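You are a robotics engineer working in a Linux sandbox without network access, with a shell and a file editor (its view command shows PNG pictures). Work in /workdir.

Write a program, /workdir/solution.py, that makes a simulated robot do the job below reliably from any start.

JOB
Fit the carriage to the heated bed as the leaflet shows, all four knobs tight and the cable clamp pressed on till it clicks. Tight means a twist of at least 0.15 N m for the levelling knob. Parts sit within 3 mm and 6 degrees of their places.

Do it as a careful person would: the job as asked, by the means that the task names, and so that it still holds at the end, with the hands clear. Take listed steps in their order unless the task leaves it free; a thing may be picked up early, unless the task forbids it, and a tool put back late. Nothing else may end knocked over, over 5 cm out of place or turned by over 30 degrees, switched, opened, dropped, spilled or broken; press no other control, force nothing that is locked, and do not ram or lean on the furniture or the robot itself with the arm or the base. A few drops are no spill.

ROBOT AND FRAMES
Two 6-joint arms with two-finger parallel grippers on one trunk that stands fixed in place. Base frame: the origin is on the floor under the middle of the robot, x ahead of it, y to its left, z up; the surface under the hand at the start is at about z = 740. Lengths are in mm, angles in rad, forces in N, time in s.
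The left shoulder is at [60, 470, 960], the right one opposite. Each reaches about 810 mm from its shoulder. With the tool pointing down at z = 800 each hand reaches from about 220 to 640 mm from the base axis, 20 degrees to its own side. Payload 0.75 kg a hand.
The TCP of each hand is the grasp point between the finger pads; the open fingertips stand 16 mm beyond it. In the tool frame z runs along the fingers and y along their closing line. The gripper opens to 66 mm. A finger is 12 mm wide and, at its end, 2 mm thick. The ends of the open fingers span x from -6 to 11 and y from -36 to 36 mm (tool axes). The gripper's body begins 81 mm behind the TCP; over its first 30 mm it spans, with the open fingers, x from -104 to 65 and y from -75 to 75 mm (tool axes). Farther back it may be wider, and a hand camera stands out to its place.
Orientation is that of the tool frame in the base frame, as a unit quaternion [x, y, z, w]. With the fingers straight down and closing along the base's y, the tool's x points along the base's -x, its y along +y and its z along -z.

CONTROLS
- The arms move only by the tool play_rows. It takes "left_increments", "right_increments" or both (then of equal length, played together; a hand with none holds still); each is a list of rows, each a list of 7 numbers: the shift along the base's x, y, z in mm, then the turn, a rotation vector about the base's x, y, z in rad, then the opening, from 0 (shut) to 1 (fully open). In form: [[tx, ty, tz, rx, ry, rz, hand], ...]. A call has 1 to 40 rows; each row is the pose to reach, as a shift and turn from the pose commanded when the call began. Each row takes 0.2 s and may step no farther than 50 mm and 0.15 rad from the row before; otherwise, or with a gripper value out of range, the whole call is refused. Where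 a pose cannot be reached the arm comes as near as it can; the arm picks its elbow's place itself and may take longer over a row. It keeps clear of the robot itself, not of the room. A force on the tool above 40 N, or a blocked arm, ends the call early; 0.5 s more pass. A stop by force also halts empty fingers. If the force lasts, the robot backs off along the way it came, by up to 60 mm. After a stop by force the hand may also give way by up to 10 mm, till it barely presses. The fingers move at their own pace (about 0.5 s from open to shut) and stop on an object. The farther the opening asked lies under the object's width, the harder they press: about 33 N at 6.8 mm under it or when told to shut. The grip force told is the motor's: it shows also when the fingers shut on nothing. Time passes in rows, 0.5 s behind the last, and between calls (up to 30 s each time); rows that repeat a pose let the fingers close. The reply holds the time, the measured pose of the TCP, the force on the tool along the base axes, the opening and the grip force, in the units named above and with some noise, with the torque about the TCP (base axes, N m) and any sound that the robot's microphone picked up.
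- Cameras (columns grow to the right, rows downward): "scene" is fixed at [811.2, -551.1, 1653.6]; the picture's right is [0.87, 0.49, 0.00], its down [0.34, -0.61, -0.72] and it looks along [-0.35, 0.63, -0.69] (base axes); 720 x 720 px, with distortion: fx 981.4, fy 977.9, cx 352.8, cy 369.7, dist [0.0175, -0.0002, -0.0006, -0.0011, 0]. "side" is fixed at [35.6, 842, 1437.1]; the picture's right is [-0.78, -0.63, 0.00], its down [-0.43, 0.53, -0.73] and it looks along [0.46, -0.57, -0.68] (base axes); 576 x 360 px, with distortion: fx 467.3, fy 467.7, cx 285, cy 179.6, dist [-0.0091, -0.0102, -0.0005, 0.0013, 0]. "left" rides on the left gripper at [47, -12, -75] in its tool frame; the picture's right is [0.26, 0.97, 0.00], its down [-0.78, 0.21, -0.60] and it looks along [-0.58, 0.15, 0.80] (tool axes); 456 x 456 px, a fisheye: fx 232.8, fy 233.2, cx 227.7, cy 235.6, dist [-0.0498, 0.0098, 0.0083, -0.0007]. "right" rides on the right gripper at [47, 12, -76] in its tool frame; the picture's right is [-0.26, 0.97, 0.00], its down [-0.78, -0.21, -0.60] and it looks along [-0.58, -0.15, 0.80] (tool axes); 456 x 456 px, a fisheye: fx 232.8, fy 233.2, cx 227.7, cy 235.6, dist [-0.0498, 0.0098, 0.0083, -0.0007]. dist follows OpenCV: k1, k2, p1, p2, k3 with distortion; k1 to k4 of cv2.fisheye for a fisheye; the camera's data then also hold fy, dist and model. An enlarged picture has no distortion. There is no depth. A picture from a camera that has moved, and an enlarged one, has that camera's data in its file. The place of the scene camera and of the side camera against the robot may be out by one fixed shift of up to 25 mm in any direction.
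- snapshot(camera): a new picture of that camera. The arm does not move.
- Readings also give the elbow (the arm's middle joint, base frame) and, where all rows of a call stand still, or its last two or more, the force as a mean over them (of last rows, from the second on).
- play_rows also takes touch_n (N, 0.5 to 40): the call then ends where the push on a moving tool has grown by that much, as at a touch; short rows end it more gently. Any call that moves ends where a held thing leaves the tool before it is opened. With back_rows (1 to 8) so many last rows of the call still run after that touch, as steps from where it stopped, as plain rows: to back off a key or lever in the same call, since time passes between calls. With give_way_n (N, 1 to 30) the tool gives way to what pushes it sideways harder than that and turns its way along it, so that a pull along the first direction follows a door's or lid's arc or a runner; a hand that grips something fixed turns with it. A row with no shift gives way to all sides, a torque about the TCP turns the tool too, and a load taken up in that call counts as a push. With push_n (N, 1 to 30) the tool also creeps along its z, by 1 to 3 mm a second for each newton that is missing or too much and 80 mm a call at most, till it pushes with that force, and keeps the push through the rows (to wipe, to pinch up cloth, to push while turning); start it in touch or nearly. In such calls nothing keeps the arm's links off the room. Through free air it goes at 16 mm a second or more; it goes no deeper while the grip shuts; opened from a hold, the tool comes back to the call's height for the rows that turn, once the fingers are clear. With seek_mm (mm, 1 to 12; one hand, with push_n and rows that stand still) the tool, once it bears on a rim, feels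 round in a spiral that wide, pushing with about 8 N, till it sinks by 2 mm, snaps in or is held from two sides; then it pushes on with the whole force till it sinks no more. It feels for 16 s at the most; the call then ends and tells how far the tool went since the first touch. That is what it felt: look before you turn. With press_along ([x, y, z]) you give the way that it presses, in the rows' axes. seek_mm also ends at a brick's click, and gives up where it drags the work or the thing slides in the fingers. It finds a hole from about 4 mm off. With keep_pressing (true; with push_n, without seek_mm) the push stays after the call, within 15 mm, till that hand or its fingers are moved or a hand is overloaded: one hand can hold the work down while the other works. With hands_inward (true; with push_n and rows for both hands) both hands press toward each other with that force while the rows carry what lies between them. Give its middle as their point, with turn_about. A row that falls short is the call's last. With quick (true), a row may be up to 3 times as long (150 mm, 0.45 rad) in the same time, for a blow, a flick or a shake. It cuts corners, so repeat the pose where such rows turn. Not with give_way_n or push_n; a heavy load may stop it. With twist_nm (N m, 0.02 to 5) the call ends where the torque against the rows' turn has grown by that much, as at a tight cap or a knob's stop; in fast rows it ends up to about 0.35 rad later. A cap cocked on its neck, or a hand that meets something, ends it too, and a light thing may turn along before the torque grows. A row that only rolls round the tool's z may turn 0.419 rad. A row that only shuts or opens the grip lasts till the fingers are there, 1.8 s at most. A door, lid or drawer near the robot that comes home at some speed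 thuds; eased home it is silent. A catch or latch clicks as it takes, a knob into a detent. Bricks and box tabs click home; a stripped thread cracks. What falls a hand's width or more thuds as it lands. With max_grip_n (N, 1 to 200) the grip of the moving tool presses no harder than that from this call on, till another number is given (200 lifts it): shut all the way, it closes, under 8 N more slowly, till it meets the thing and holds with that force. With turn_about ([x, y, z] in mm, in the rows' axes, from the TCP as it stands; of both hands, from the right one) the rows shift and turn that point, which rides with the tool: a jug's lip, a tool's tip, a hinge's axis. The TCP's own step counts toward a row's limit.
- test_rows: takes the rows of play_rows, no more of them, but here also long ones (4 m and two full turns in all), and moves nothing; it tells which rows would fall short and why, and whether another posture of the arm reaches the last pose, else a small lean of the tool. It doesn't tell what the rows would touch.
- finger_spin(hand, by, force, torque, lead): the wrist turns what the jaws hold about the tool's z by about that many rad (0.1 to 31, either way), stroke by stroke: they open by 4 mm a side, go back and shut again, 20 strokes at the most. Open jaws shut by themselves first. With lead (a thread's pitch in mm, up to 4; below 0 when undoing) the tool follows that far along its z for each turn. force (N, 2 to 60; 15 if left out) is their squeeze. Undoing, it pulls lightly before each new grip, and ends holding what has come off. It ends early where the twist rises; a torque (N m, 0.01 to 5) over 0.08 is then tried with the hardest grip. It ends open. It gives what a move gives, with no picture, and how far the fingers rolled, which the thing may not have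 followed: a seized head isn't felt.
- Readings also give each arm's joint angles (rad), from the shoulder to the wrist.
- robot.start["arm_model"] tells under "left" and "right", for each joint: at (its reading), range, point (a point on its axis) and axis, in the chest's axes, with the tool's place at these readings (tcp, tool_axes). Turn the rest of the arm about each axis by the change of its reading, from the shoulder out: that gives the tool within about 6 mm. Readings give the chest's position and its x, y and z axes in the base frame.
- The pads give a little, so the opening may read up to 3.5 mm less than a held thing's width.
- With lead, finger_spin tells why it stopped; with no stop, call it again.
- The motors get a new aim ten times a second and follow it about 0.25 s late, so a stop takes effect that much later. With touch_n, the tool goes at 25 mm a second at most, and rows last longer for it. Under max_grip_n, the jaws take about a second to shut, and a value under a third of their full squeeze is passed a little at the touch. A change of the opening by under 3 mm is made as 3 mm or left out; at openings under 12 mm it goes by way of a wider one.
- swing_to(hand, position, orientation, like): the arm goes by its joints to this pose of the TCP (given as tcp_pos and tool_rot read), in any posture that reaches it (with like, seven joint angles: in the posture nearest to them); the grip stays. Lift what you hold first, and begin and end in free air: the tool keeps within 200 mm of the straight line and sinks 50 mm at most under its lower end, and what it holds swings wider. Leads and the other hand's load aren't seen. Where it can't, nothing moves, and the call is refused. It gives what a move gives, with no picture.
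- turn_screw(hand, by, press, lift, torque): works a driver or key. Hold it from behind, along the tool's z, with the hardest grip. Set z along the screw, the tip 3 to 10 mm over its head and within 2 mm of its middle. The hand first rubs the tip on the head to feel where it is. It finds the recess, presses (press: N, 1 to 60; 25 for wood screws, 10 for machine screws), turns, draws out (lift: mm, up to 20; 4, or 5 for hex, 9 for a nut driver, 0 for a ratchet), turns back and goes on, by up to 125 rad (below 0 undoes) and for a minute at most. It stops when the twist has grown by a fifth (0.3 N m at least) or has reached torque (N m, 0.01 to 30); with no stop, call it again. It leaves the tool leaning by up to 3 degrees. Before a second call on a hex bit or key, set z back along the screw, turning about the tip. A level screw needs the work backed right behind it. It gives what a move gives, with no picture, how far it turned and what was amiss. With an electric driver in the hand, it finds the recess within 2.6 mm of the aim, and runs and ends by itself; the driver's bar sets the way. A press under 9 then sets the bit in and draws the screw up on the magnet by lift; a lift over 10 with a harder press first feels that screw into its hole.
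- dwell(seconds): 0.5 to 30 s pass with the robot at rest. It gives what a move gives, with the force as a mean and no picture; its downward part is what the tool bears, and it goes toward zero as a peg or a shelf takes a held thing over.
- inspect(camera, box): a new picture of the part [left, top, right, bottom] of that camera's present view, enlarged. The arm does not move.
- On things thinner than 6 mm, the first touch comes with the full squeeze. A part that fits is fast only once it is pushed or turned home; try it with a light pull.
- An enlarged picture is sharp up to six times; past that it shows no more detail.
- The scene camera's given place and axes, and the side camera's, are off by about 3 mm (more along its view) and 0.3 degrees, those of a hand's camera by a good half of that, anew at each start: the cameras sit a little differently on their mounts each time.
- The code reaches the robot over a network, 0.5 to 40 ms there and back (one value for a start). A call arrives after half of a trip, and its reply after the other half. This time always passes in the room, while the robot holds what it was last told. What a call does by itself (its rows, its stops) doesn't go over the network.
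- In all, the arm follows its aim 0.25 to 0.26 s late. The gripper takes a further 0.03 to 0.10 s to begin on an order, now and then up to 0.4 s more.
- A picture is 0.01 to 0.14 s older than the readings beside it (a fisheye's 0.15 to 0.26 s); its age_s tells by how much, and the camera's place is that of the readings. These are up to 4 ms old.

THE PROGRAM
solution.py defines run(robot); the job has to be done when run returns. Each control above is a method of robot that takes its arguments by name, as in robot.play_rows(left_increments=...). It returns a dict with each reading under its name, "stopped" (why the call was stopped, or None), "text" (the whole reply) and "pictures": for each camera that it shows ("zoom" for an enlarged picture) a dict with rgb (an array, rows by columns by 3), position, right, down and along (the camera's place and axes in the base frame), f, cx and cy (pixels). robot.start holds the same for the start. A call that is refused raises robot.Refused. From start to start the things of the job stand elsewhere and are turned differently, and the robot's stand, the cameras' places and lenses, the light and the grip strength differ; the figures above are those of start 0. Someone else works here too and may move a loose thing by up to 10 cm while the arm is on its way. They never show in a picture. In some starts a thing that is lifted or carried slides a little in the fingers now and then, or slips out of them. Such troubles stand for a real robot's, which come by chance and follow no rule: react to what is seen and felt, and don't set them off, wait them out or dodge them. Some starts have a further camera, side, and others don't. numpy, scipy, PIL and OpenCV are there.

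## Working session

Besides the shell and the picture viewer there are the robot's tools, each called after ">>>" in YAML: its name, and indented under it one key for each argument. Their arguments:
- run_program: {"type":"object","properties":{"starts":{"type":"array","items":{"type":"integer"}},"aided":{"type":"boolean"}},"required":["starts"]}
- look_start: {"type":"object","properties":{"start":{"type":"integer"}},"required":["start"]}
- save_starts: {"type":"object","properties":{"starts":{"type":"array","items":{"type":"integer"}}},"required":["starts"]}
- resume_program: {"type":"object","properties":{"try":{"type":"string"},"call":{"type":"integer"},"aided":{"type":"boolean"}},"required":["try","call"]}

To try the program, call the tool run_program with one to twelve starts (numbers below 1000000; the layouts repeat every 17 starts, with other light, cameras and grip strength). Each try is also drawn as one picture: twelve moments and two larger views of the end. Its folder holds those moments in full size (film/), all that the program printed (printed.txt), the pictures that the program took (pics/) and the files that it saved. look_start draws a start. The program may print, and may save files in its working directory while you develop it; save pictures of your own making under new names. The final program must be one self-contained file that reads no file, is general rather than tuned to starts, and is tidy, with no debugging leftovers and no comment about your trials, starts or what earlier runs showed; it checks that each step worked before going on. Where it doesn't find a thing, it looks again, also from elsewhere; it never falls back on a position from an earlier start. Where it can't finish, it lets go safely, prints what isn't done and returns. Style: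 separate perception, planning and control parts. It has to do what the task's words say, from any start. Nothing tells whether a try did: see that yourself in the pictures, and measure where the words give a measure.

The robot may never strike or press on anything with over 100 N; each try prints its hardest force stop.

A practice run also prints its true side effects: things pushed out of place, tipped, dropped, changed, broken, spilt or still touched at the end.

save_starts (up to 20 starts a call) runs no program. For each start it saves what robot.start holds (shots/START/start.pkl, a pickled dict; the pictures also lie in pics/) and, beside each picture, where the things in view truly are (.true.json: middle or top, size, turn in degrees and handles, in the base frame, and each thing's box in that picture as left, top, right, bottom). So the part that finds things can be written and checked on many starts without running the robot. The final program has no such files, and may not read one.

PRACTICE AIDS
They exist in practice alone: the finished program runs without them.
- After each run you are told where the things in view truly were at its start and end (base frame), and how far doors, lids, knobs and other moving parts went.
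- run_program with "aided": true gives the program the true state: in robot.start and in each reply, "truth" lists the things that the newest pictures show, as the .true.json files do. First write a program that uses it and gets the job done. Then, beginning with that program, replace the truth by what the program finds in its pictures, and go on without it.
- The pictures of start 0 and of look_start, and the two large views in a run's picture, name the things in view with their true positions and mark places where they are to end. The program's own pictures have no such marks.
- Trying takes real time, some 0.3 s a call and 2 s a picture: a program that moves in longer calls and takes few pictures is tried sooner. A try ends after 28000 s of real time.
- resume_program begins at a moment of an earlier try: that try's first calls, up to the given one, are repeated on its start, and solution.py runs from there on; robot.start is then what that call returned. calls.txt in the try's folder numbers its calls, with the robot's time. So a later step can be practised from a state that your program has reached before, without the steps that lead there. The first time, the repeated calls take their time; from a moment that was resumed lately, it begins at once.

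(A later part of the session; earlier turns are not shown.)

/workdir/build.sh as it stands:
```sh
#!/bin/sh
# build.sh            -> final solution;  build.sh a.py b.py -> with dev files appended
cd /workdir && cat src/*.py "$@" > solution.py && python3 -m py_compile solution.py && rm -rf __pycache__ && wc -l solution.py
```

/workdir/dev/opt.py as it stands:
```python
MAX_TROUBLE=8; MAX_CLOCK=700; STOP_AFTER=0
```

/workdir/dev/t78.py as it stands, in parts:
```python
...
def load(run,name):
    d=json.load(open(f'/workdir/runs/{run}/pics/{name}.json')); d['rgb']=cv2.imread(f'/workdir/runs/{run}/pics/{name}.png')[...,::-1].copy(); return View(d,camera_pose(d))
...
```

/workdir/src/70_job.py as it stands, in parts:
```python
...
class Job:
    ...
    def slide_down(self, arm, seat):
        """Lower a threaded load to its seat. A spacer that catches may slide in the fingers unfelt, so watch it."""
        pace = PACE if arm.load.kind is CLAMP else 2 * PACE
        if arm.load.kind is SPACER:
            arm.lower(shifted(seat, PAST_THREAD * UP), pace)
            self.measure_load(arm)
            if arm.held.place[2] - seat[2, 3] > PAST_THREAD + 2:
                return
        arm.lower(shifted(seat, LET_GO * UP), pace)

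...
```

```bash
cd /workdir && cat $(ls -d runs/* | tail -1)/trace.txt | cut -c1-170 | grep -v -E 'sight|standing knob| bed |settle'
```

```text
[280 383]held 0.69/76 [-1.8 1.49 3.98 0.1 -0.21 0. ]
[280 383]height [-0.18 -0.06 20.19]
[280 383]release left
[283 387]see_seated
[286 388] standing spacer 0.34/37 [551.48 191.41 744.53] [-0.19 0.26 1.88] T(546,193,769 y-129 t0)
[287 388] standing spacer 0.98/108 [551.81 191.11 760.91] [ 0.14 -0.04 10.26] T(546,193,769 y-129 t0)
[288 388] standing spacer 0.98/108 [551.62 191.24 761.48] [-0.19 0.12 0.57] T(546,193,769 y-129 t0)
[288 388]seated? None
[288 388]withdraw
[292 395]bed True 1.00/304 [ 0.21 1.53 -1.33 0.02 -0.07 -0.01]
[292 395]survey
[301 413]known riage(440,550) pacer(371,-1) knob(350,154) knob(430,92) knob(423,14) pacer(293,133) pacer(312,84) knob(537,5) pacer(551,191) leaflet 700
[301 413]===== again 1 spacer T(487,266,758 y-91 t0)
[301 413] see_seated
[305 419]  standing spacer 0.98/108 [551.72 191.14 761.12] [ 0.16 -0.32 18.21] T(546,193,769 y-129 t0)
[306 419]  standing spacer 0.99/109 [551.41 191.09 761.87] [-0.31 -0.05 0.74] T(546,193,769 y-129 t0)
[306 419] fetch
[306 419]  pick left [551.41 191.09 761.87]
[310 422]   standing spacer 0.99/109 [551.1 191.06 761.77] [-0.31 -0.03 -0.1 ] T(546,193,769 y-129 t0)
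[317 433]    TROUBLE in close_on the fingers did not take it
[317 433]withdraw
[317 433] release left
```

```bash
cd /workdir && python3 - <<'E'
import pickle
log,shots=pickle.load(open('runs/047_start65/log.pkl','rb'))
for n,f,k,r in log:
    if n>=308: print(n,f,r.get('left_tcp_pos'),r.get('left_grip_width'),r.get('left_grasp_force'),r.get('left_ft_force'),r.get('stopped'),r.get('heard'),[(t['centre'],t['tilt']) for t in r.get('truth',[]) if 'spacer' in t['name'] and t['centre'][0]>500])
E
ls runs/047_start65/pics | grep png | tr '\n' ' '
```

```text
308 dwell [548.5, 194.7, 813.3] 31.2 0.0 [-14.6, 7.8, 0.6] None None [([546.0, 193.0, 769.0], 0)]
309 snapshot None None None None None None [([546.0, 193.0, 769.0], 0)]
310 inspect None None None None None None [([546.0, 193.0, 769.0], 0)]
311 play_rows [546.0, 196.1, 801.2] 31.2 0.0 [7.1, -2.5, 4.7] None None [([546.0, 193.0, 769.0], 0)]
312 play_rows [544.6, 196.1, 792.4] 31.2 0.1 [-3.4, 2.8, 4.4] None None [([546.0, 193.0, 769.0], 0)]
313 play_rows [545.0, 195.9, 786.1] 31.2 0.0 [-3.3, 1.2, 3.9] None None [([546.0, 193.0, 769.0], 0)]
314 play_rows [543.8, 196.1, 780.6] 31.2 0.0 [-11.9, 6.7, 4.1] None None [([546.0, 193.0, 769.0], 0)]
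315 play_rows [544.6, 195.8, 780.2] 31.2 0.1 [-21.1, 12.3, 3.5] None None [([546.0, 193.0, 769.0], 0)]
316 play_rows [545.9, 195.2, 779.9] 31.2 0.0 [-21.5, 11.5, 2.8] None None [([546.0, 193.0, 769.0], 0)]
317 play_rows [546.1, 194.9, 779.9] 4.3 13.6 [-14.4, 9.6, 3.2] None None [([545.0, 193.0, 752.0], 0)]
318 swing_to [546.0, 194.9, 780.3] 4.3 13.7 [-17.7, 9.9, -3.2] None None [([545.0, 193.0, 752.0], 0)]
319 play_rows [546.4, 194.7, 779.9] 31.3 0.1 [12.9, -8.1, 0.1] None None [([545.0, 193.0, 753.0], 0)]
320 play_rows [547.7, 194.7, 814.5] 31.3 0.2 [9.5, -5.4, -4.7] None None [([545.0, 193.0, 753.0], 0)]
321 play_rows [324.7, 540.4, 1001.2] 31.3 0.1 [10.2, 0.7, 0.8] None None [([545.0, 193.0, 753.0], 0)]
316_zoom.png 321_left.png 322_zoom.png 323_zoom.png 324_zoom.png 329_left.png 332_left.png 335_left.png 338_left.png 342_left.png 343_zoom.png 344_zoom.png 347_left.png 348_zoom.png 
```

```bash
cd /workdir; echo "MAX_TROUBLE=8; MAX_CLOCK=1500; STOP_AFTER=4" > dev/opt.py && ./build.sh dev/hooks.py dev/opt.py
```

```text
1911 solution.py
```

>>> run_program:
  starts: [120,65,67,84,57,103]
  aided: true

```text
start 120: the program ran to its end; ended at 735 s after 640 calls; force stops 0; side effects: none; picture: runs/048_start120/film.png
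truly, at the start (base frame, mm): heated bed middle [516.0, 291.0, 758.0], turned -94.0 degrees; bed carriage middle [383.0, 510.0, 752.0], turned -76.0 degrees; silicone spacer middle [317.0, 120.0, 749.0], turned -86.0 degrees; silicone spacer middle [304.0, 82.0, 749.0], turned -76.0 degrees; silicone spacer middle [427.0, -25.0, 749.0], turned -109.0 degrees; silicone spacer middle [351.0, -54.0, 749.0], turned -126.0 degrees; cable clamp middle [546.0, -42.0, 747.0], turned -104.0 degrees; levelling knob middle [409.0, 117.0, 747.0], turned -73.0 degrees; levelling knob middle [347.0, 168.0, 747.0], turned -75.0 degrees; levelling knob middle [489.0, 123.0, 747.0], turned -99.0 degrees; levelling knob middle [589.0, 141.0, 747.0], turned -68.0 degrees; terminal block middle [370.0, -280.0, 750.0], turned -90.0 degrees; leaflet middle [803.0, 314.0, 873.0], turned -77.0 degrees; plug-in relay middle [370.0, -335.0, 751.0], turned -90.0 degrees
truly, at the end (base frame, mm): heated bed middle [515.0, 293.0, 758.0], turned -93.0 degrees; bed carriage middle [383.0, 510.0, 752.0], turned -76.0 degrees; silicone spacer middle [570.0, 217.0, 752.0], turned 175.0 degrees; silicone spacer middle [434.0, 370.0, 752.0], turned 111.0 degrees; silicone spacer middle [579.0, 361.0, 752.0], turned 19.0 degrees; silicone spacer middle [426.0, 226.0, 752.0], turned 118.0 degrees; cable clamp middle [580.0, 289.0, 750.0], turned -94.0 degrees; levelling knob middle [409.0, 117.0, 747.0], turned -73.0 degrees; levelling knob middle [347.0, 168.0, 747.0], turned -75.0 degrees; levelling knob middle [489.0, 123.0, 747.0], turned -99.0 degrees; levelling knob middle [589.0, 141.0, 747.0], turned -68.0 degrees; plug-in relay middle [370.0, -390.0, 751.0], turned -90.0 degrees; plug-in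 relay middle [370.0, -335.0, 751.0], turned -90.0 degrees; terminal block middle [370.0, -280.0, 750.0], turned -90.0 degrees; leaflet middle [803.0, 314.0, 873.0], turned -77.0 degrees; main board middle [490.0, -370.0, 752.0], turned -90.0 degrees
calls 640 real 658 s

start 65: the program ran to its end; ended at 710 s after 603 calls; force stops 0; side effects: none; picture: runs/048_start65/film.png
truly, at the start (base frame, mm): heated bed middle [488.0, 266.0, 758.0], turned -91.0 degrees; bed carriage middle [434.0, 550.0, 752.0], turned -108.0 degrees; silicone spacer middle [287.0, 135.0, 749.0], turned -95.0 degrees; silicone spacer middle [393.0, 145.0, 749.0], turned -102.0 degrees; silicone spacer middle [366.0, 1.0, 749.0], turned -59.0 degrees; silicone spacer middle [307.0, 86.0, 749.0], turned -109.0 degrees; cable clamp middle [530.0, -53.0, 747.0], turned -113.0 degrees; levelling knob middle [345.0, 156.0, 747.0], turned -77.0 degrees; levelling knob middle [419.0, 15.0, 747.0], turned -90.0 degrees; levelling knob middle [426.0, 94.0, 747.0], turned -105.0 degrees; levelling knob middle [533.0, 9.0, 747.0], turned -102.0 degrees; terminal block middle [370.0, -280.0, 750.0], turned -90.0 degrees; plug-in relay middle [370.0, -335.0, 751.0], turned -90.0 degrees; plug-in relay middle [370.0, -390.0, 751.0], turned -90.0 degrees; main board middle [490.0, -370.0, 752.0], turned -90.0 degrees; leaflet middle [749.0, 371.0, 873.0], turned -77.0 degrees
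truly, at the end (base frame, mm): heated bed middle [489.0, 266.0, 758.0], turned -91.0 degrees; bed carriage middle [434.0, 550.0, 752.0], turned -108.0 degrees; silicone spacer middle [407.0, 340.0, 752.0], turned 91.0 degrees; silicone spacer middle [547.0, 193.0, 752.0], turned -159.0 degrees; silicone spacer middle [403.0, 196.0, 752.0], turned 110.0 degrees; silicone spacer middle [550.0, 337.0, 752.0], turned 156.0 degrees; cable clamp middle [554.0, 265.0, 750.0], turned -91.0 degrees; levelling knob middle [345.0, 156.0, 747.0], turned -77.0 degrees; levelling knob middle [419.0, 15.0, 747.0], turned -90.0 degrees; levelling knob middle [426.0, 94.0, 747.0], turned -105.0 degrees; levelling knob middle [533.0, 9.0, 747.0], turned -102.0 degrees; plug-in relay middle [370.0, -390.0, 751.0], turned -90.0 degrees; plug-in relay middle [370.0, -335.0, 751.0], turned -90.0 degrees; terminal block middle [370.0, -280.0, 750.0], turned -90.0 degrees; main board middle [490.0, -370.0, 752.0], turned -90.0 degrees; controller casing middle [490.0, -530.0, 769.0], turned -90.0 degrees
calls 603 real 632 s

start 67: the program ran to its end; ended at 554 s after 493 calls; force stops 0; side effects: none; picture: runs/048_start67/film.png
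truly, at the start (base frame, mm): heated bed middle [472.0, 296.0, 758.0], turned -98.0 degrees; bed carriage middle [481.0, 538.0, 752.0], turned -83.0 degrees; silicone spacer middle [314.0, 170.0, 749.0], turned -112.0 degrees; silicone spacer middle [354.0, 66.0, 749.0], turned -120.0 degrees; silicone spacer middle [440.0, -43.0, 749.0], turned -109.0 degrees; silicone spacer middle [300.0, -11.0, 749.0], turned -120.0 degrees; cable clamp middle [478.0, 55.0, 747.0], turned -87.0 degrees; levelling knob middle [421.0, 110.0, 747.0], turned -86.0 degrees; levelling knob middle [410.0, 23.0, 747.0], turned -109.0 degrees; levelling knob middle [541.0, 113.0, 747.0], turned -98.0 degrees; levelling knob middle [604.0, 112.0, 747.0], turned -102.0 degrees; terminal block middle [370.0, -280.0, 750.0], turned -90.0 degrees; plug-in relay middle [370.0, -335.0, 751.0], turned -90.0 degrees; plug-in relay middle [370.0, -390.0, 751.0], turned -90.0 degrees
truly, at the end (base frame, mm): heated bed middle [474.0, 295.0, 758.0], turned -98.0 degrees; bed carriage middle [481.0, 538.0, 752.0], turned -83.0 degrees; silicone spacer middle [522.0, 215.0, 752.0], turned -163.0 degrees; silicone spacer middle [401.0, 379.0, 752.0], turned 57.0 degrees; silicone spacer middle [543.0, 358.0, 752.0], turned -4.0 degrees; silicone spacer middle [379.0, 236.0, 752.0], turned 59.0 degrees; cable clamp middle [538.0, 285.0, 750.0], turned -98.0 degrees; levelling knob middle [421.0, 110.0, 747.0], turned -86.0 degrees; levelling knob middle [410.0, 23.0, 747.0], turned -109.0 degrees; levelling knob middle [541.0, 113.0, 747.0], turned -98.0 degrees; levelling knob middle [604.0, 112.0, 747.0], turned -102.0 degrees; plug-in relay middle [370.0, -390.0, 751.0], turned -90.0 degrees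; plug-in relay middle [370.0, -335.0, 751.0], turned -90.0 degrees; terminal block middle [370.0, -280.0, 750.0], turned -90.0 degrees; main board middle [490.0, -370.0, 752.0], turned -90.0 degrees; controller casing middle [490.0, -530.0, 769.0], turned -90.0 degrees
calls 493 real 511 s

start 84: the program ran to its end; ended at 510 s after 462 calls; force stops 0; side effects: none; picture: runs/048_start84/film.png
truly, at the start (base frame, mm): heated bed middle [472.0, 296.0, 758.0], turned -98.0 degrees; bed carriage middle [481.0, 538.0, 752.0], turned -83.0 degrees; silicone spacer middle [314.0, 170.0, 749.0], turned -112.0 degrees; silicone spacer middle [354.0, 66.0, 749.0], turned -120.0 degrees; silicone spacer middle [440.0, -43.0, 749.0], turned -109.0 degrees; silicone spacer middle [300.0, -11.0, 749.0], turned -120.0 degrees; cable clamp middle [478.0, 55.0, 747.0], turned -87.0 degrees; levelling knob middle [421.0, 110.0, 747.0], turned -86.0 degrees; levelling knob middle [410.0, 23.0, 747.0], turned -109.0 degrees; levelling knob middle [541.0, 113.0, 747.0], turned -98.0 degrees; levelling knob middle [604.0, 112.0, 747.0], turned -102.0 degrees; terminal block middle [370.0, -280.0, 750.0], turned -90.0 degrees; plug-in relay middle [370.0, -335.0, 751.0], turned -90.0 degrees; plug-in relay middle [370.0, -390.0, 751.0], turned -90.0 degrees; main board middle [490.0, -370.0, 752.0], turned -90.0 degrees
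truly, at the end (base frame, mm): heated bed middle [474.0, 296.0, 758.0], turned -98.0 degrees; bed carriage middle [481.0, 538.0, 752.0], turned -83.0 degrees; silicone spacer middle [523.0, 216.0, 752.0], turned -166.0 degrees; silicone spacer middle [400.0, 378.0, 752.0], turned 60.0 degrees; silicone spacer middle [543.0, 358.0, 752.0], turned -31.0 degrees; silicone spacer middle [380.0, 236.0, 752.0], turned 58.0 degrees; cable clamp middle [538.0, 286.0, 750.0], turned -98.0 degrees; levelling knob middle [421.0, 110.0, 747.0], turned -86.0 degrees; levelling knob middle [410.0, 23.0, 747.0], turned -109.0 degrees; levelling knob middle [541.0, 113.0, 747.0], turned -98.0 degrees; levelling knob middle [604.0, 112.0, 747.0], turned -102.0 degrees; plug-in relay middle [370.0, -390.0, 751.0], turned -90.0 degrees; plug-in relay middle [370.0, -335.0, 751.0], turned -90.0 degrees; terminal block middle [370.0, -280.0, 750.0], turned -90.0 degrees; main board middle [490.0, -370.0, 752.0], turned -90.0 degrees; controller casing middle [490.0, -530.0, 769.0], turned -90.0 degrees
calls 462 real 470 s

start 57: the program ran to its end; ended at 632 s after 531 calls; force stops 0; side effects: none; picture: runs/048_start57/film.png
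truly, at the start (base frame, mm): heated bed middle [474.0, 298.0, 758.0], turned -82.0 degrees; bed carriage middle [491.0, 553.0, 752.0], turned -81.0 degrees; silicone spacer middle [396.0, 85.0, 749.0], turned -70.0 degrees; silicone spacer middle [291.0, 104.0, 749.0], turned -95.0 degrees; silicone spacer middle [446.0, 34.0, 749.0], turned -82.0 degrees; silicone spacer middle [329.0, -11.0, 749.0], turned -71.0 degrees; cable clamp middle [475.0, -76.0, 747.0], turned -78.0 degrees; levelling knob middle [357.0, 157.0, 747.0], turned -78.0 degrees; levelling knob middle [432.0, 139.0, 747.0], turned -121.0 degrees; levelling knob middle [584.0, 101.0, 747.0], turned -85.0 degrees; levelling knob middle [512.0, 26.0, 747.0], turned -88.0 degrees; leaflet middle [741.0, 235.0, 873.0], turned -96.0 degrees; terminal block middle [370.0, -280.0, 750.0], turned -90.0 degrees; plug-in relay middle [370.0, -335.0, 751.0], turned -90.0 degrees; plug-in relay middle [370.0, -390.0, 751.0], turned -90.0 degrees
truly, at the end (base frame, mm): heated bed middle [476.0, 298.0, 758.0], turned -82.0 degrees; bed carriage middle [491.0, 553.0, 752.0], turned -81.0 degrees; silicone spacer middle [545.0, 234.0, 752.0], turned -106.0 degrees; silicone spacer middle [382.0, 357.0, 752.0], turned 63.0 degrees; silicone spacer middle [525.0, 377.0, 752.0], turned -140.0 degrees; silicone spacer middle [402.0, 215.0, 752.0], turned 120.0 degrees; cable clamp middle [540.0, 307.0, 750.0], turned -82.0 degrees; levelling knob middle [357.0, 157.0, 747.0], turned -78.0 degrees; levelling knob middle [432.0, 139.0, 747.0], turned -121.0 degrees; levelling knob middle [584.0, 101.0, 747.0], turned -85.0 degrees; levelling knob middle [512.0, 26.0, 747.0], turned -88.0 degrees; plug-in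 relay middle [370.0, -390.0, 751.0], turned -90.0 degrees; plug-in relay middle [370.0, -335.0, 751.0], turned -90.0 degrees; terminal block middle [370.0, -280.0, 750.0], turned -90.0 degrees; leaflet middle [741.0, 235.0, 873.0], turned -96.0 degrees; main board middle [490.0, -370.0, 752.0], turned -90.0 degrees
calls 531 real 550 s

start 103: the program ran to its end; ended at 663 s after 573 calls; force stops 0; side effects: none; picture: runs/048_start103/film.png
truly, at the start (base frame, mm): heated bed middle [516.0, 291.0, 758.0], turned -94.0 degrees; bed carriage middle [383.0, 510.0, 752.0], turned -76.0 degrees; silicone spacer middle [317.0, 120.0, 749.0], turned -86.0 degrees; silicone spacer middle [304.0, 82.0, 749.0], turned -76.0 degrees; silicone spacer middle [427.0, -25.0, 749.0], turned -109.0 degrees; silicone spacer middle [351.0, -54.0, 749.0], turned -126.0 degrees; cable clamp middle [546.0, -42.0, 747.0], turned -104.0 degrees; levelling knob middle [409.0, 117.0, 747.0], turned -73.0 degrees; levelling knob middle [347.0, 168.0, 747.0], turned -75.0 degrees; levelling knob middle [489.0, 123.0, 747.0], turned -99.0 degrees; levelling knob middle [589.0, 141.0, 747.0], turned -68.0 degrees; terminal block middle [370.0, -280.0, 750.0], turned -90.0 degrees; plug-in relay middle [370.0, -335.0, 751.0], turned -90.0 degrees; plug-in relay middle [370.0, -390.0, 751.0], turned -90.0 degrees; main board middle [490.0, -370.0, 752.0], turned -90.0 degrees
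truly, at the end (base frame, mm): heated bed middle [518.0, 291.0, 758.0], turned -95.0 degrees; bed carriage middle [383.0, 510.0, 752.0], turned -76.0 degrees; silicone spacer middle [572.0, 214.0, 752.0], turned -160.0 degrees; silicone spacer middle [440.0, 369.0, 752.0], turned 110.0 degrees; silicone spacer middle [583.0, 358.0, 752.0], turned 17.0 degrees; silicone spacer middle [428.0, 226.0, 752.0], turned 124.0 degrees; cable clamp middle [583.0, 285.0, 750.0], turned -95.0 degrees; levelling knob middle [409.0, 117.0, 747.0], turned -73.0 degrees; levelling knob middle [347.0, 168.0, 747.0], turned -75.0 degrees; levelling knob middle [489.0, 123.0, 747.0], turned -99.0 degrees; levelling knob middle [589.0, 141.0, 747.0], turned -68.0 degrees; plug-in relay middle [370.0, -390.0, 751.0], turned -90.0 degrees; plug-in relay middle [370.0, -335.0, 751.0], turned -90.0 degrees; terminal block middle [370.0, -280.0, 750.0], turned -90.0 degrees; leaflet middle [803.0, 314.0, 873.0], turned -77.0 degrees; main board middle [490.0, -370.0, 752.0], turned -90.0 degrees
calls 573 real 586 s
```

```bash
cd /workdir && cat > dev/t80.py <<'E'
import glob,re,sys
for d in sorted(glob.glob('/workdir/runs/%s*'%sys.argv[1])):
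    t=open(d+'/trace.txt').read(); print(d[14:],re.findall(r'TROUBLE in (.*)',t))
    for part in t.split('=====')[1:]:
        if 'spacer' not in part.split('\n')[0]: continue
        out=[]
        for l in part.split('\n'):
            m=re.search(r'(thread|lower) \d+ end \[([^\]]*)\]',l)
            if m: v=list(map(float,m[2].split())); out.append('%s(%.1f,%.1f,z%.1f,F%.0f)'%(m[1][0],v[0],v[1],v[2],v[6]))
            m=re.search(r'held ([\d.]+)/\d+ \[([^\]]*)\]',l)
            if m and out: out.append('h%s/%.1f'%(m[1],float(m[2].split()[2])))
        print('   ',' '.join(out))
E
python3 dev/t80.py 048
```

```text
048_start103 []
    t(0.8,-0.4,z4.6,F-0) l(0.7,-0.5,z1.4,F-1) h0.57/1.4 l(-0.4,0.3,z0.1,F4) h0.43/2.1
    t(1.6,-0.7,z4.0,F0) l(0.4,-0.2,z2.7,F1) h0.54/1.3 l(-0.8,1.0,z1.6,F5) h0.43/1.8
    t(1.1,-0.3,z4.5,F-1) l(-1.8,1.2,z3.2,F1) h0.60/1.3 l(-1.4,1.4,z-0.2,F7) h0.54/0.5
    t(1.3,-0.6,z4.2,F-1) l(1.1,-0.6,z1.3,F-2) h0.70/1.2 l(-0.6,-0.5,z0.0,F2) h0.48/1.5
048_start120 []
    t(0.8,-0.8,z5.1,F1) l(0.0,-0.2,z0.5,F-1) h0.65/2.0 l(-0.7,0.7,z0.5,F3) h0.56/2.7
    t(0.3,-0.4,z0.9,F5) h0.61/1.6 h0.64/0.4 h0.62/0.2 h0.61/0.0 t(-0.2,-0.1,z-0.6,F5) h0.61/-0.0 h0.62/0.0 h0.61/0.0 h0.58/-0.1 t(0.4,0.5,z4.1,F3) l(1.5,-0.5,z0.5,F2) h0.53/-0.2 l(1.6,-0.4,z0.1,F2) h0.41/0.3
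    t(0.9,-0.4,z5.3,F-1) l(0.1,0.6,z1.1,F-1) h0.64/1.0 l(-0.3,0.9,z0.1,F6) h0.56/0.5
    t(-0.1,0.2,z4.7,F0) l(-0.4,0.5,z1.6,F2) h0.73/1.5 l(-1.0,-0.1,z0.0,F3) h0.55/0.3
048_start57 []
    t(0.5,-0.5,z4.8,F-0) l(-1.5,0.7,z-4.7,F6) h0.61/3.2 h0.62/0.1
    t(1.5,0.1,z4.1,F0) l(1.3,-0.1,z0.5,F-1) h0.47/1.8 l(-0.2,1.1,z0.1,F3) h0.41/0.6
    t(1.0,-0.1,z5.2,F-0) l(-0.5,0.1,z2.8,F-0) h0.59/1.5 l(-0.9,0.1,z1.5,F5) h0.50/2.8
    t(0.6,-0.6,z5.2,F-0) l(0.3,0.3,z0.5,F-3) h0.62/1.7 l(-0.6,0.1,z-0.2,F6) h0.42/1.5
048_start65 []
    t(0.3,-0.1,z5.1,F-1) l(0.5,0.1,z0.8,F-0) h0.60/1.7 l(0.2,0.2,z-1.0,F6) h0.49/1.1
    t(1.6,-0.4,z4.1,F-1) l(-0.1,0.1,z2.1,F-1) h0.53/1.8 l(-1.7,0.6,z0.1,F3) h0.43/0.6
    t(0.6,-0.2,z4.5,F1) l(0.3,-0.0,z1.0,F0) h0.61/1.6 l(0.6,0.4,z-0.7,F6) h0.52/0.6
    t(0.2,-0.3,z1.4,F4) h0.79/1.9 h0.79/-0.1 h0.81/-0.1 h0.77/0.1 t(-0.7,0.4,z-1.7,F5) h0.80/-0.1 h0.81/0.0 h0.81/0.0 h0.77/0.1 t(1.0,-0.9,z4.4,F-2) l(-0.9,0.4,z1.7,F-1) h0.67/-0.1 l(-1.1,0.5,z-0.2,F8) h0.50/0.7
048_start67 []
    t(0.0,0.3,z-0.3,F5) h0.63/1.8 h0.66/0.1 h0.64/0.0 h0.68/-0.1 t(0.7,-0.1,z5.1,F1) l(0.7,-0.4,z0.1,F2) h0.53/-0.1 l(-0.5,0.4,z-0.8,F6) h0.44/0.8
    t(1.2,0.4,z4.3,F-1) l(-0.6,0.2,z1.8,F0) h0.47/1.7 l(-1.8,0.4,z1.4,F8) h0.41/1.5
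    t(0.4,0.1,z4.4,F1) l(0.3,0.4,z2.4,F1) h0.51/0.9 l(0.8,0.1,z-0.1,F7) h0.49/0.0
    t(0.9,-0.6,z4.2,F0) l(0.4,0.6,z1.8,F1) h0.66/1.5 l(-0.8,0.3,z0.1,F9) h0.47/0.8
048_start84 []
    t(1.0,-0.7,z4.7,F-0) l(0.6,-0.2,z1.7,F-1) h0.50/1.7 l(-0.5,0.2,z-0.6,F7) h0.43/1.0
    t(1.1,-0.8,z4.9,F0) l(0.7,-0.1,z1.7,F-0) h0.45/1.6 l(-0.2,0.8,z0.1,F2) h0.30/0.4
    t(1.0,-0.2,z4.4,F1) l(1.0,0.1,z1.3,F1) h0.46/0.7 l(1.6,0.3,z0.1,F1) h0.44/0.0
    t(1.2,-0.6,z4.1,F1) l(0.7,-0.4,z1.8,F-2) h0.69/1.8 l(-1.2,0.3,z0.0,F2) h0.39/1.6
```

```bash
cd /workdir && sed -i 's/> PAST_THREAD + 2:/> PAST_THREAD + 3:/' src/70_job.py && ./build.sh && cp solution.py dev/versions/v4.py && md5sum solution.py && diff dev/versions/v3.py solution.py; awk 'length>120' solution.py | wc -l; grep -n -E 'truth|pickle|open\(' solution.py; python3 -m pyflakes solution.py 2>/dev/null
```

```text
1795 solution.py
329e5ca1bfee3d85ca6f2746f399c41f  solution.py
736c736
<              + [pose(5 * axis) for axis in level])
---
>              + [pose(5 * axis) for axis in level] + [pose(rise * UP) for rise in (5, 10, 15)])
1352a1353
> PAST_THREAD = 12.0  # over its seat, a spacer has passed the end of the stud's thread
1703c1704
<                 arm.lower(bench.bed @ shifted(seat, LET_GO * UP), 2.4 if rise > 12 else PACE)
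---
>                 self.slide_down(arm, bench.bed @ seat)
1707a1709,1711
>             if error[2] > 10 and plan_seat(arm, arm.load, arm.grasp.opening, step, bench) is None:
>                 # It has slid too far up in the fingers; on the stud it cannot fall over while it is gripped anew.
>                 return
1714a1719,1728
> 
>     def slide_down(self, arm, seat):
>         """Lower a threaded load to its seat. A spacer that catches may slide in the fingers unfelt, so watch it."""
>         pace = PACE if arm.load.kind is CLAMP else 2 * PACE
>         if arm.load.kind is SPACER:
>             arm.lower(shifted(seat, PAST_THREAD * UP), pace)
>             self.measure_load(arm)
>             if arm.held.place[2] - seat[2, 3] > PAST_THREAD + 3:
>                 return
>         arm.lower(shifted(seat, LET_GO * UP), pace)
0
```

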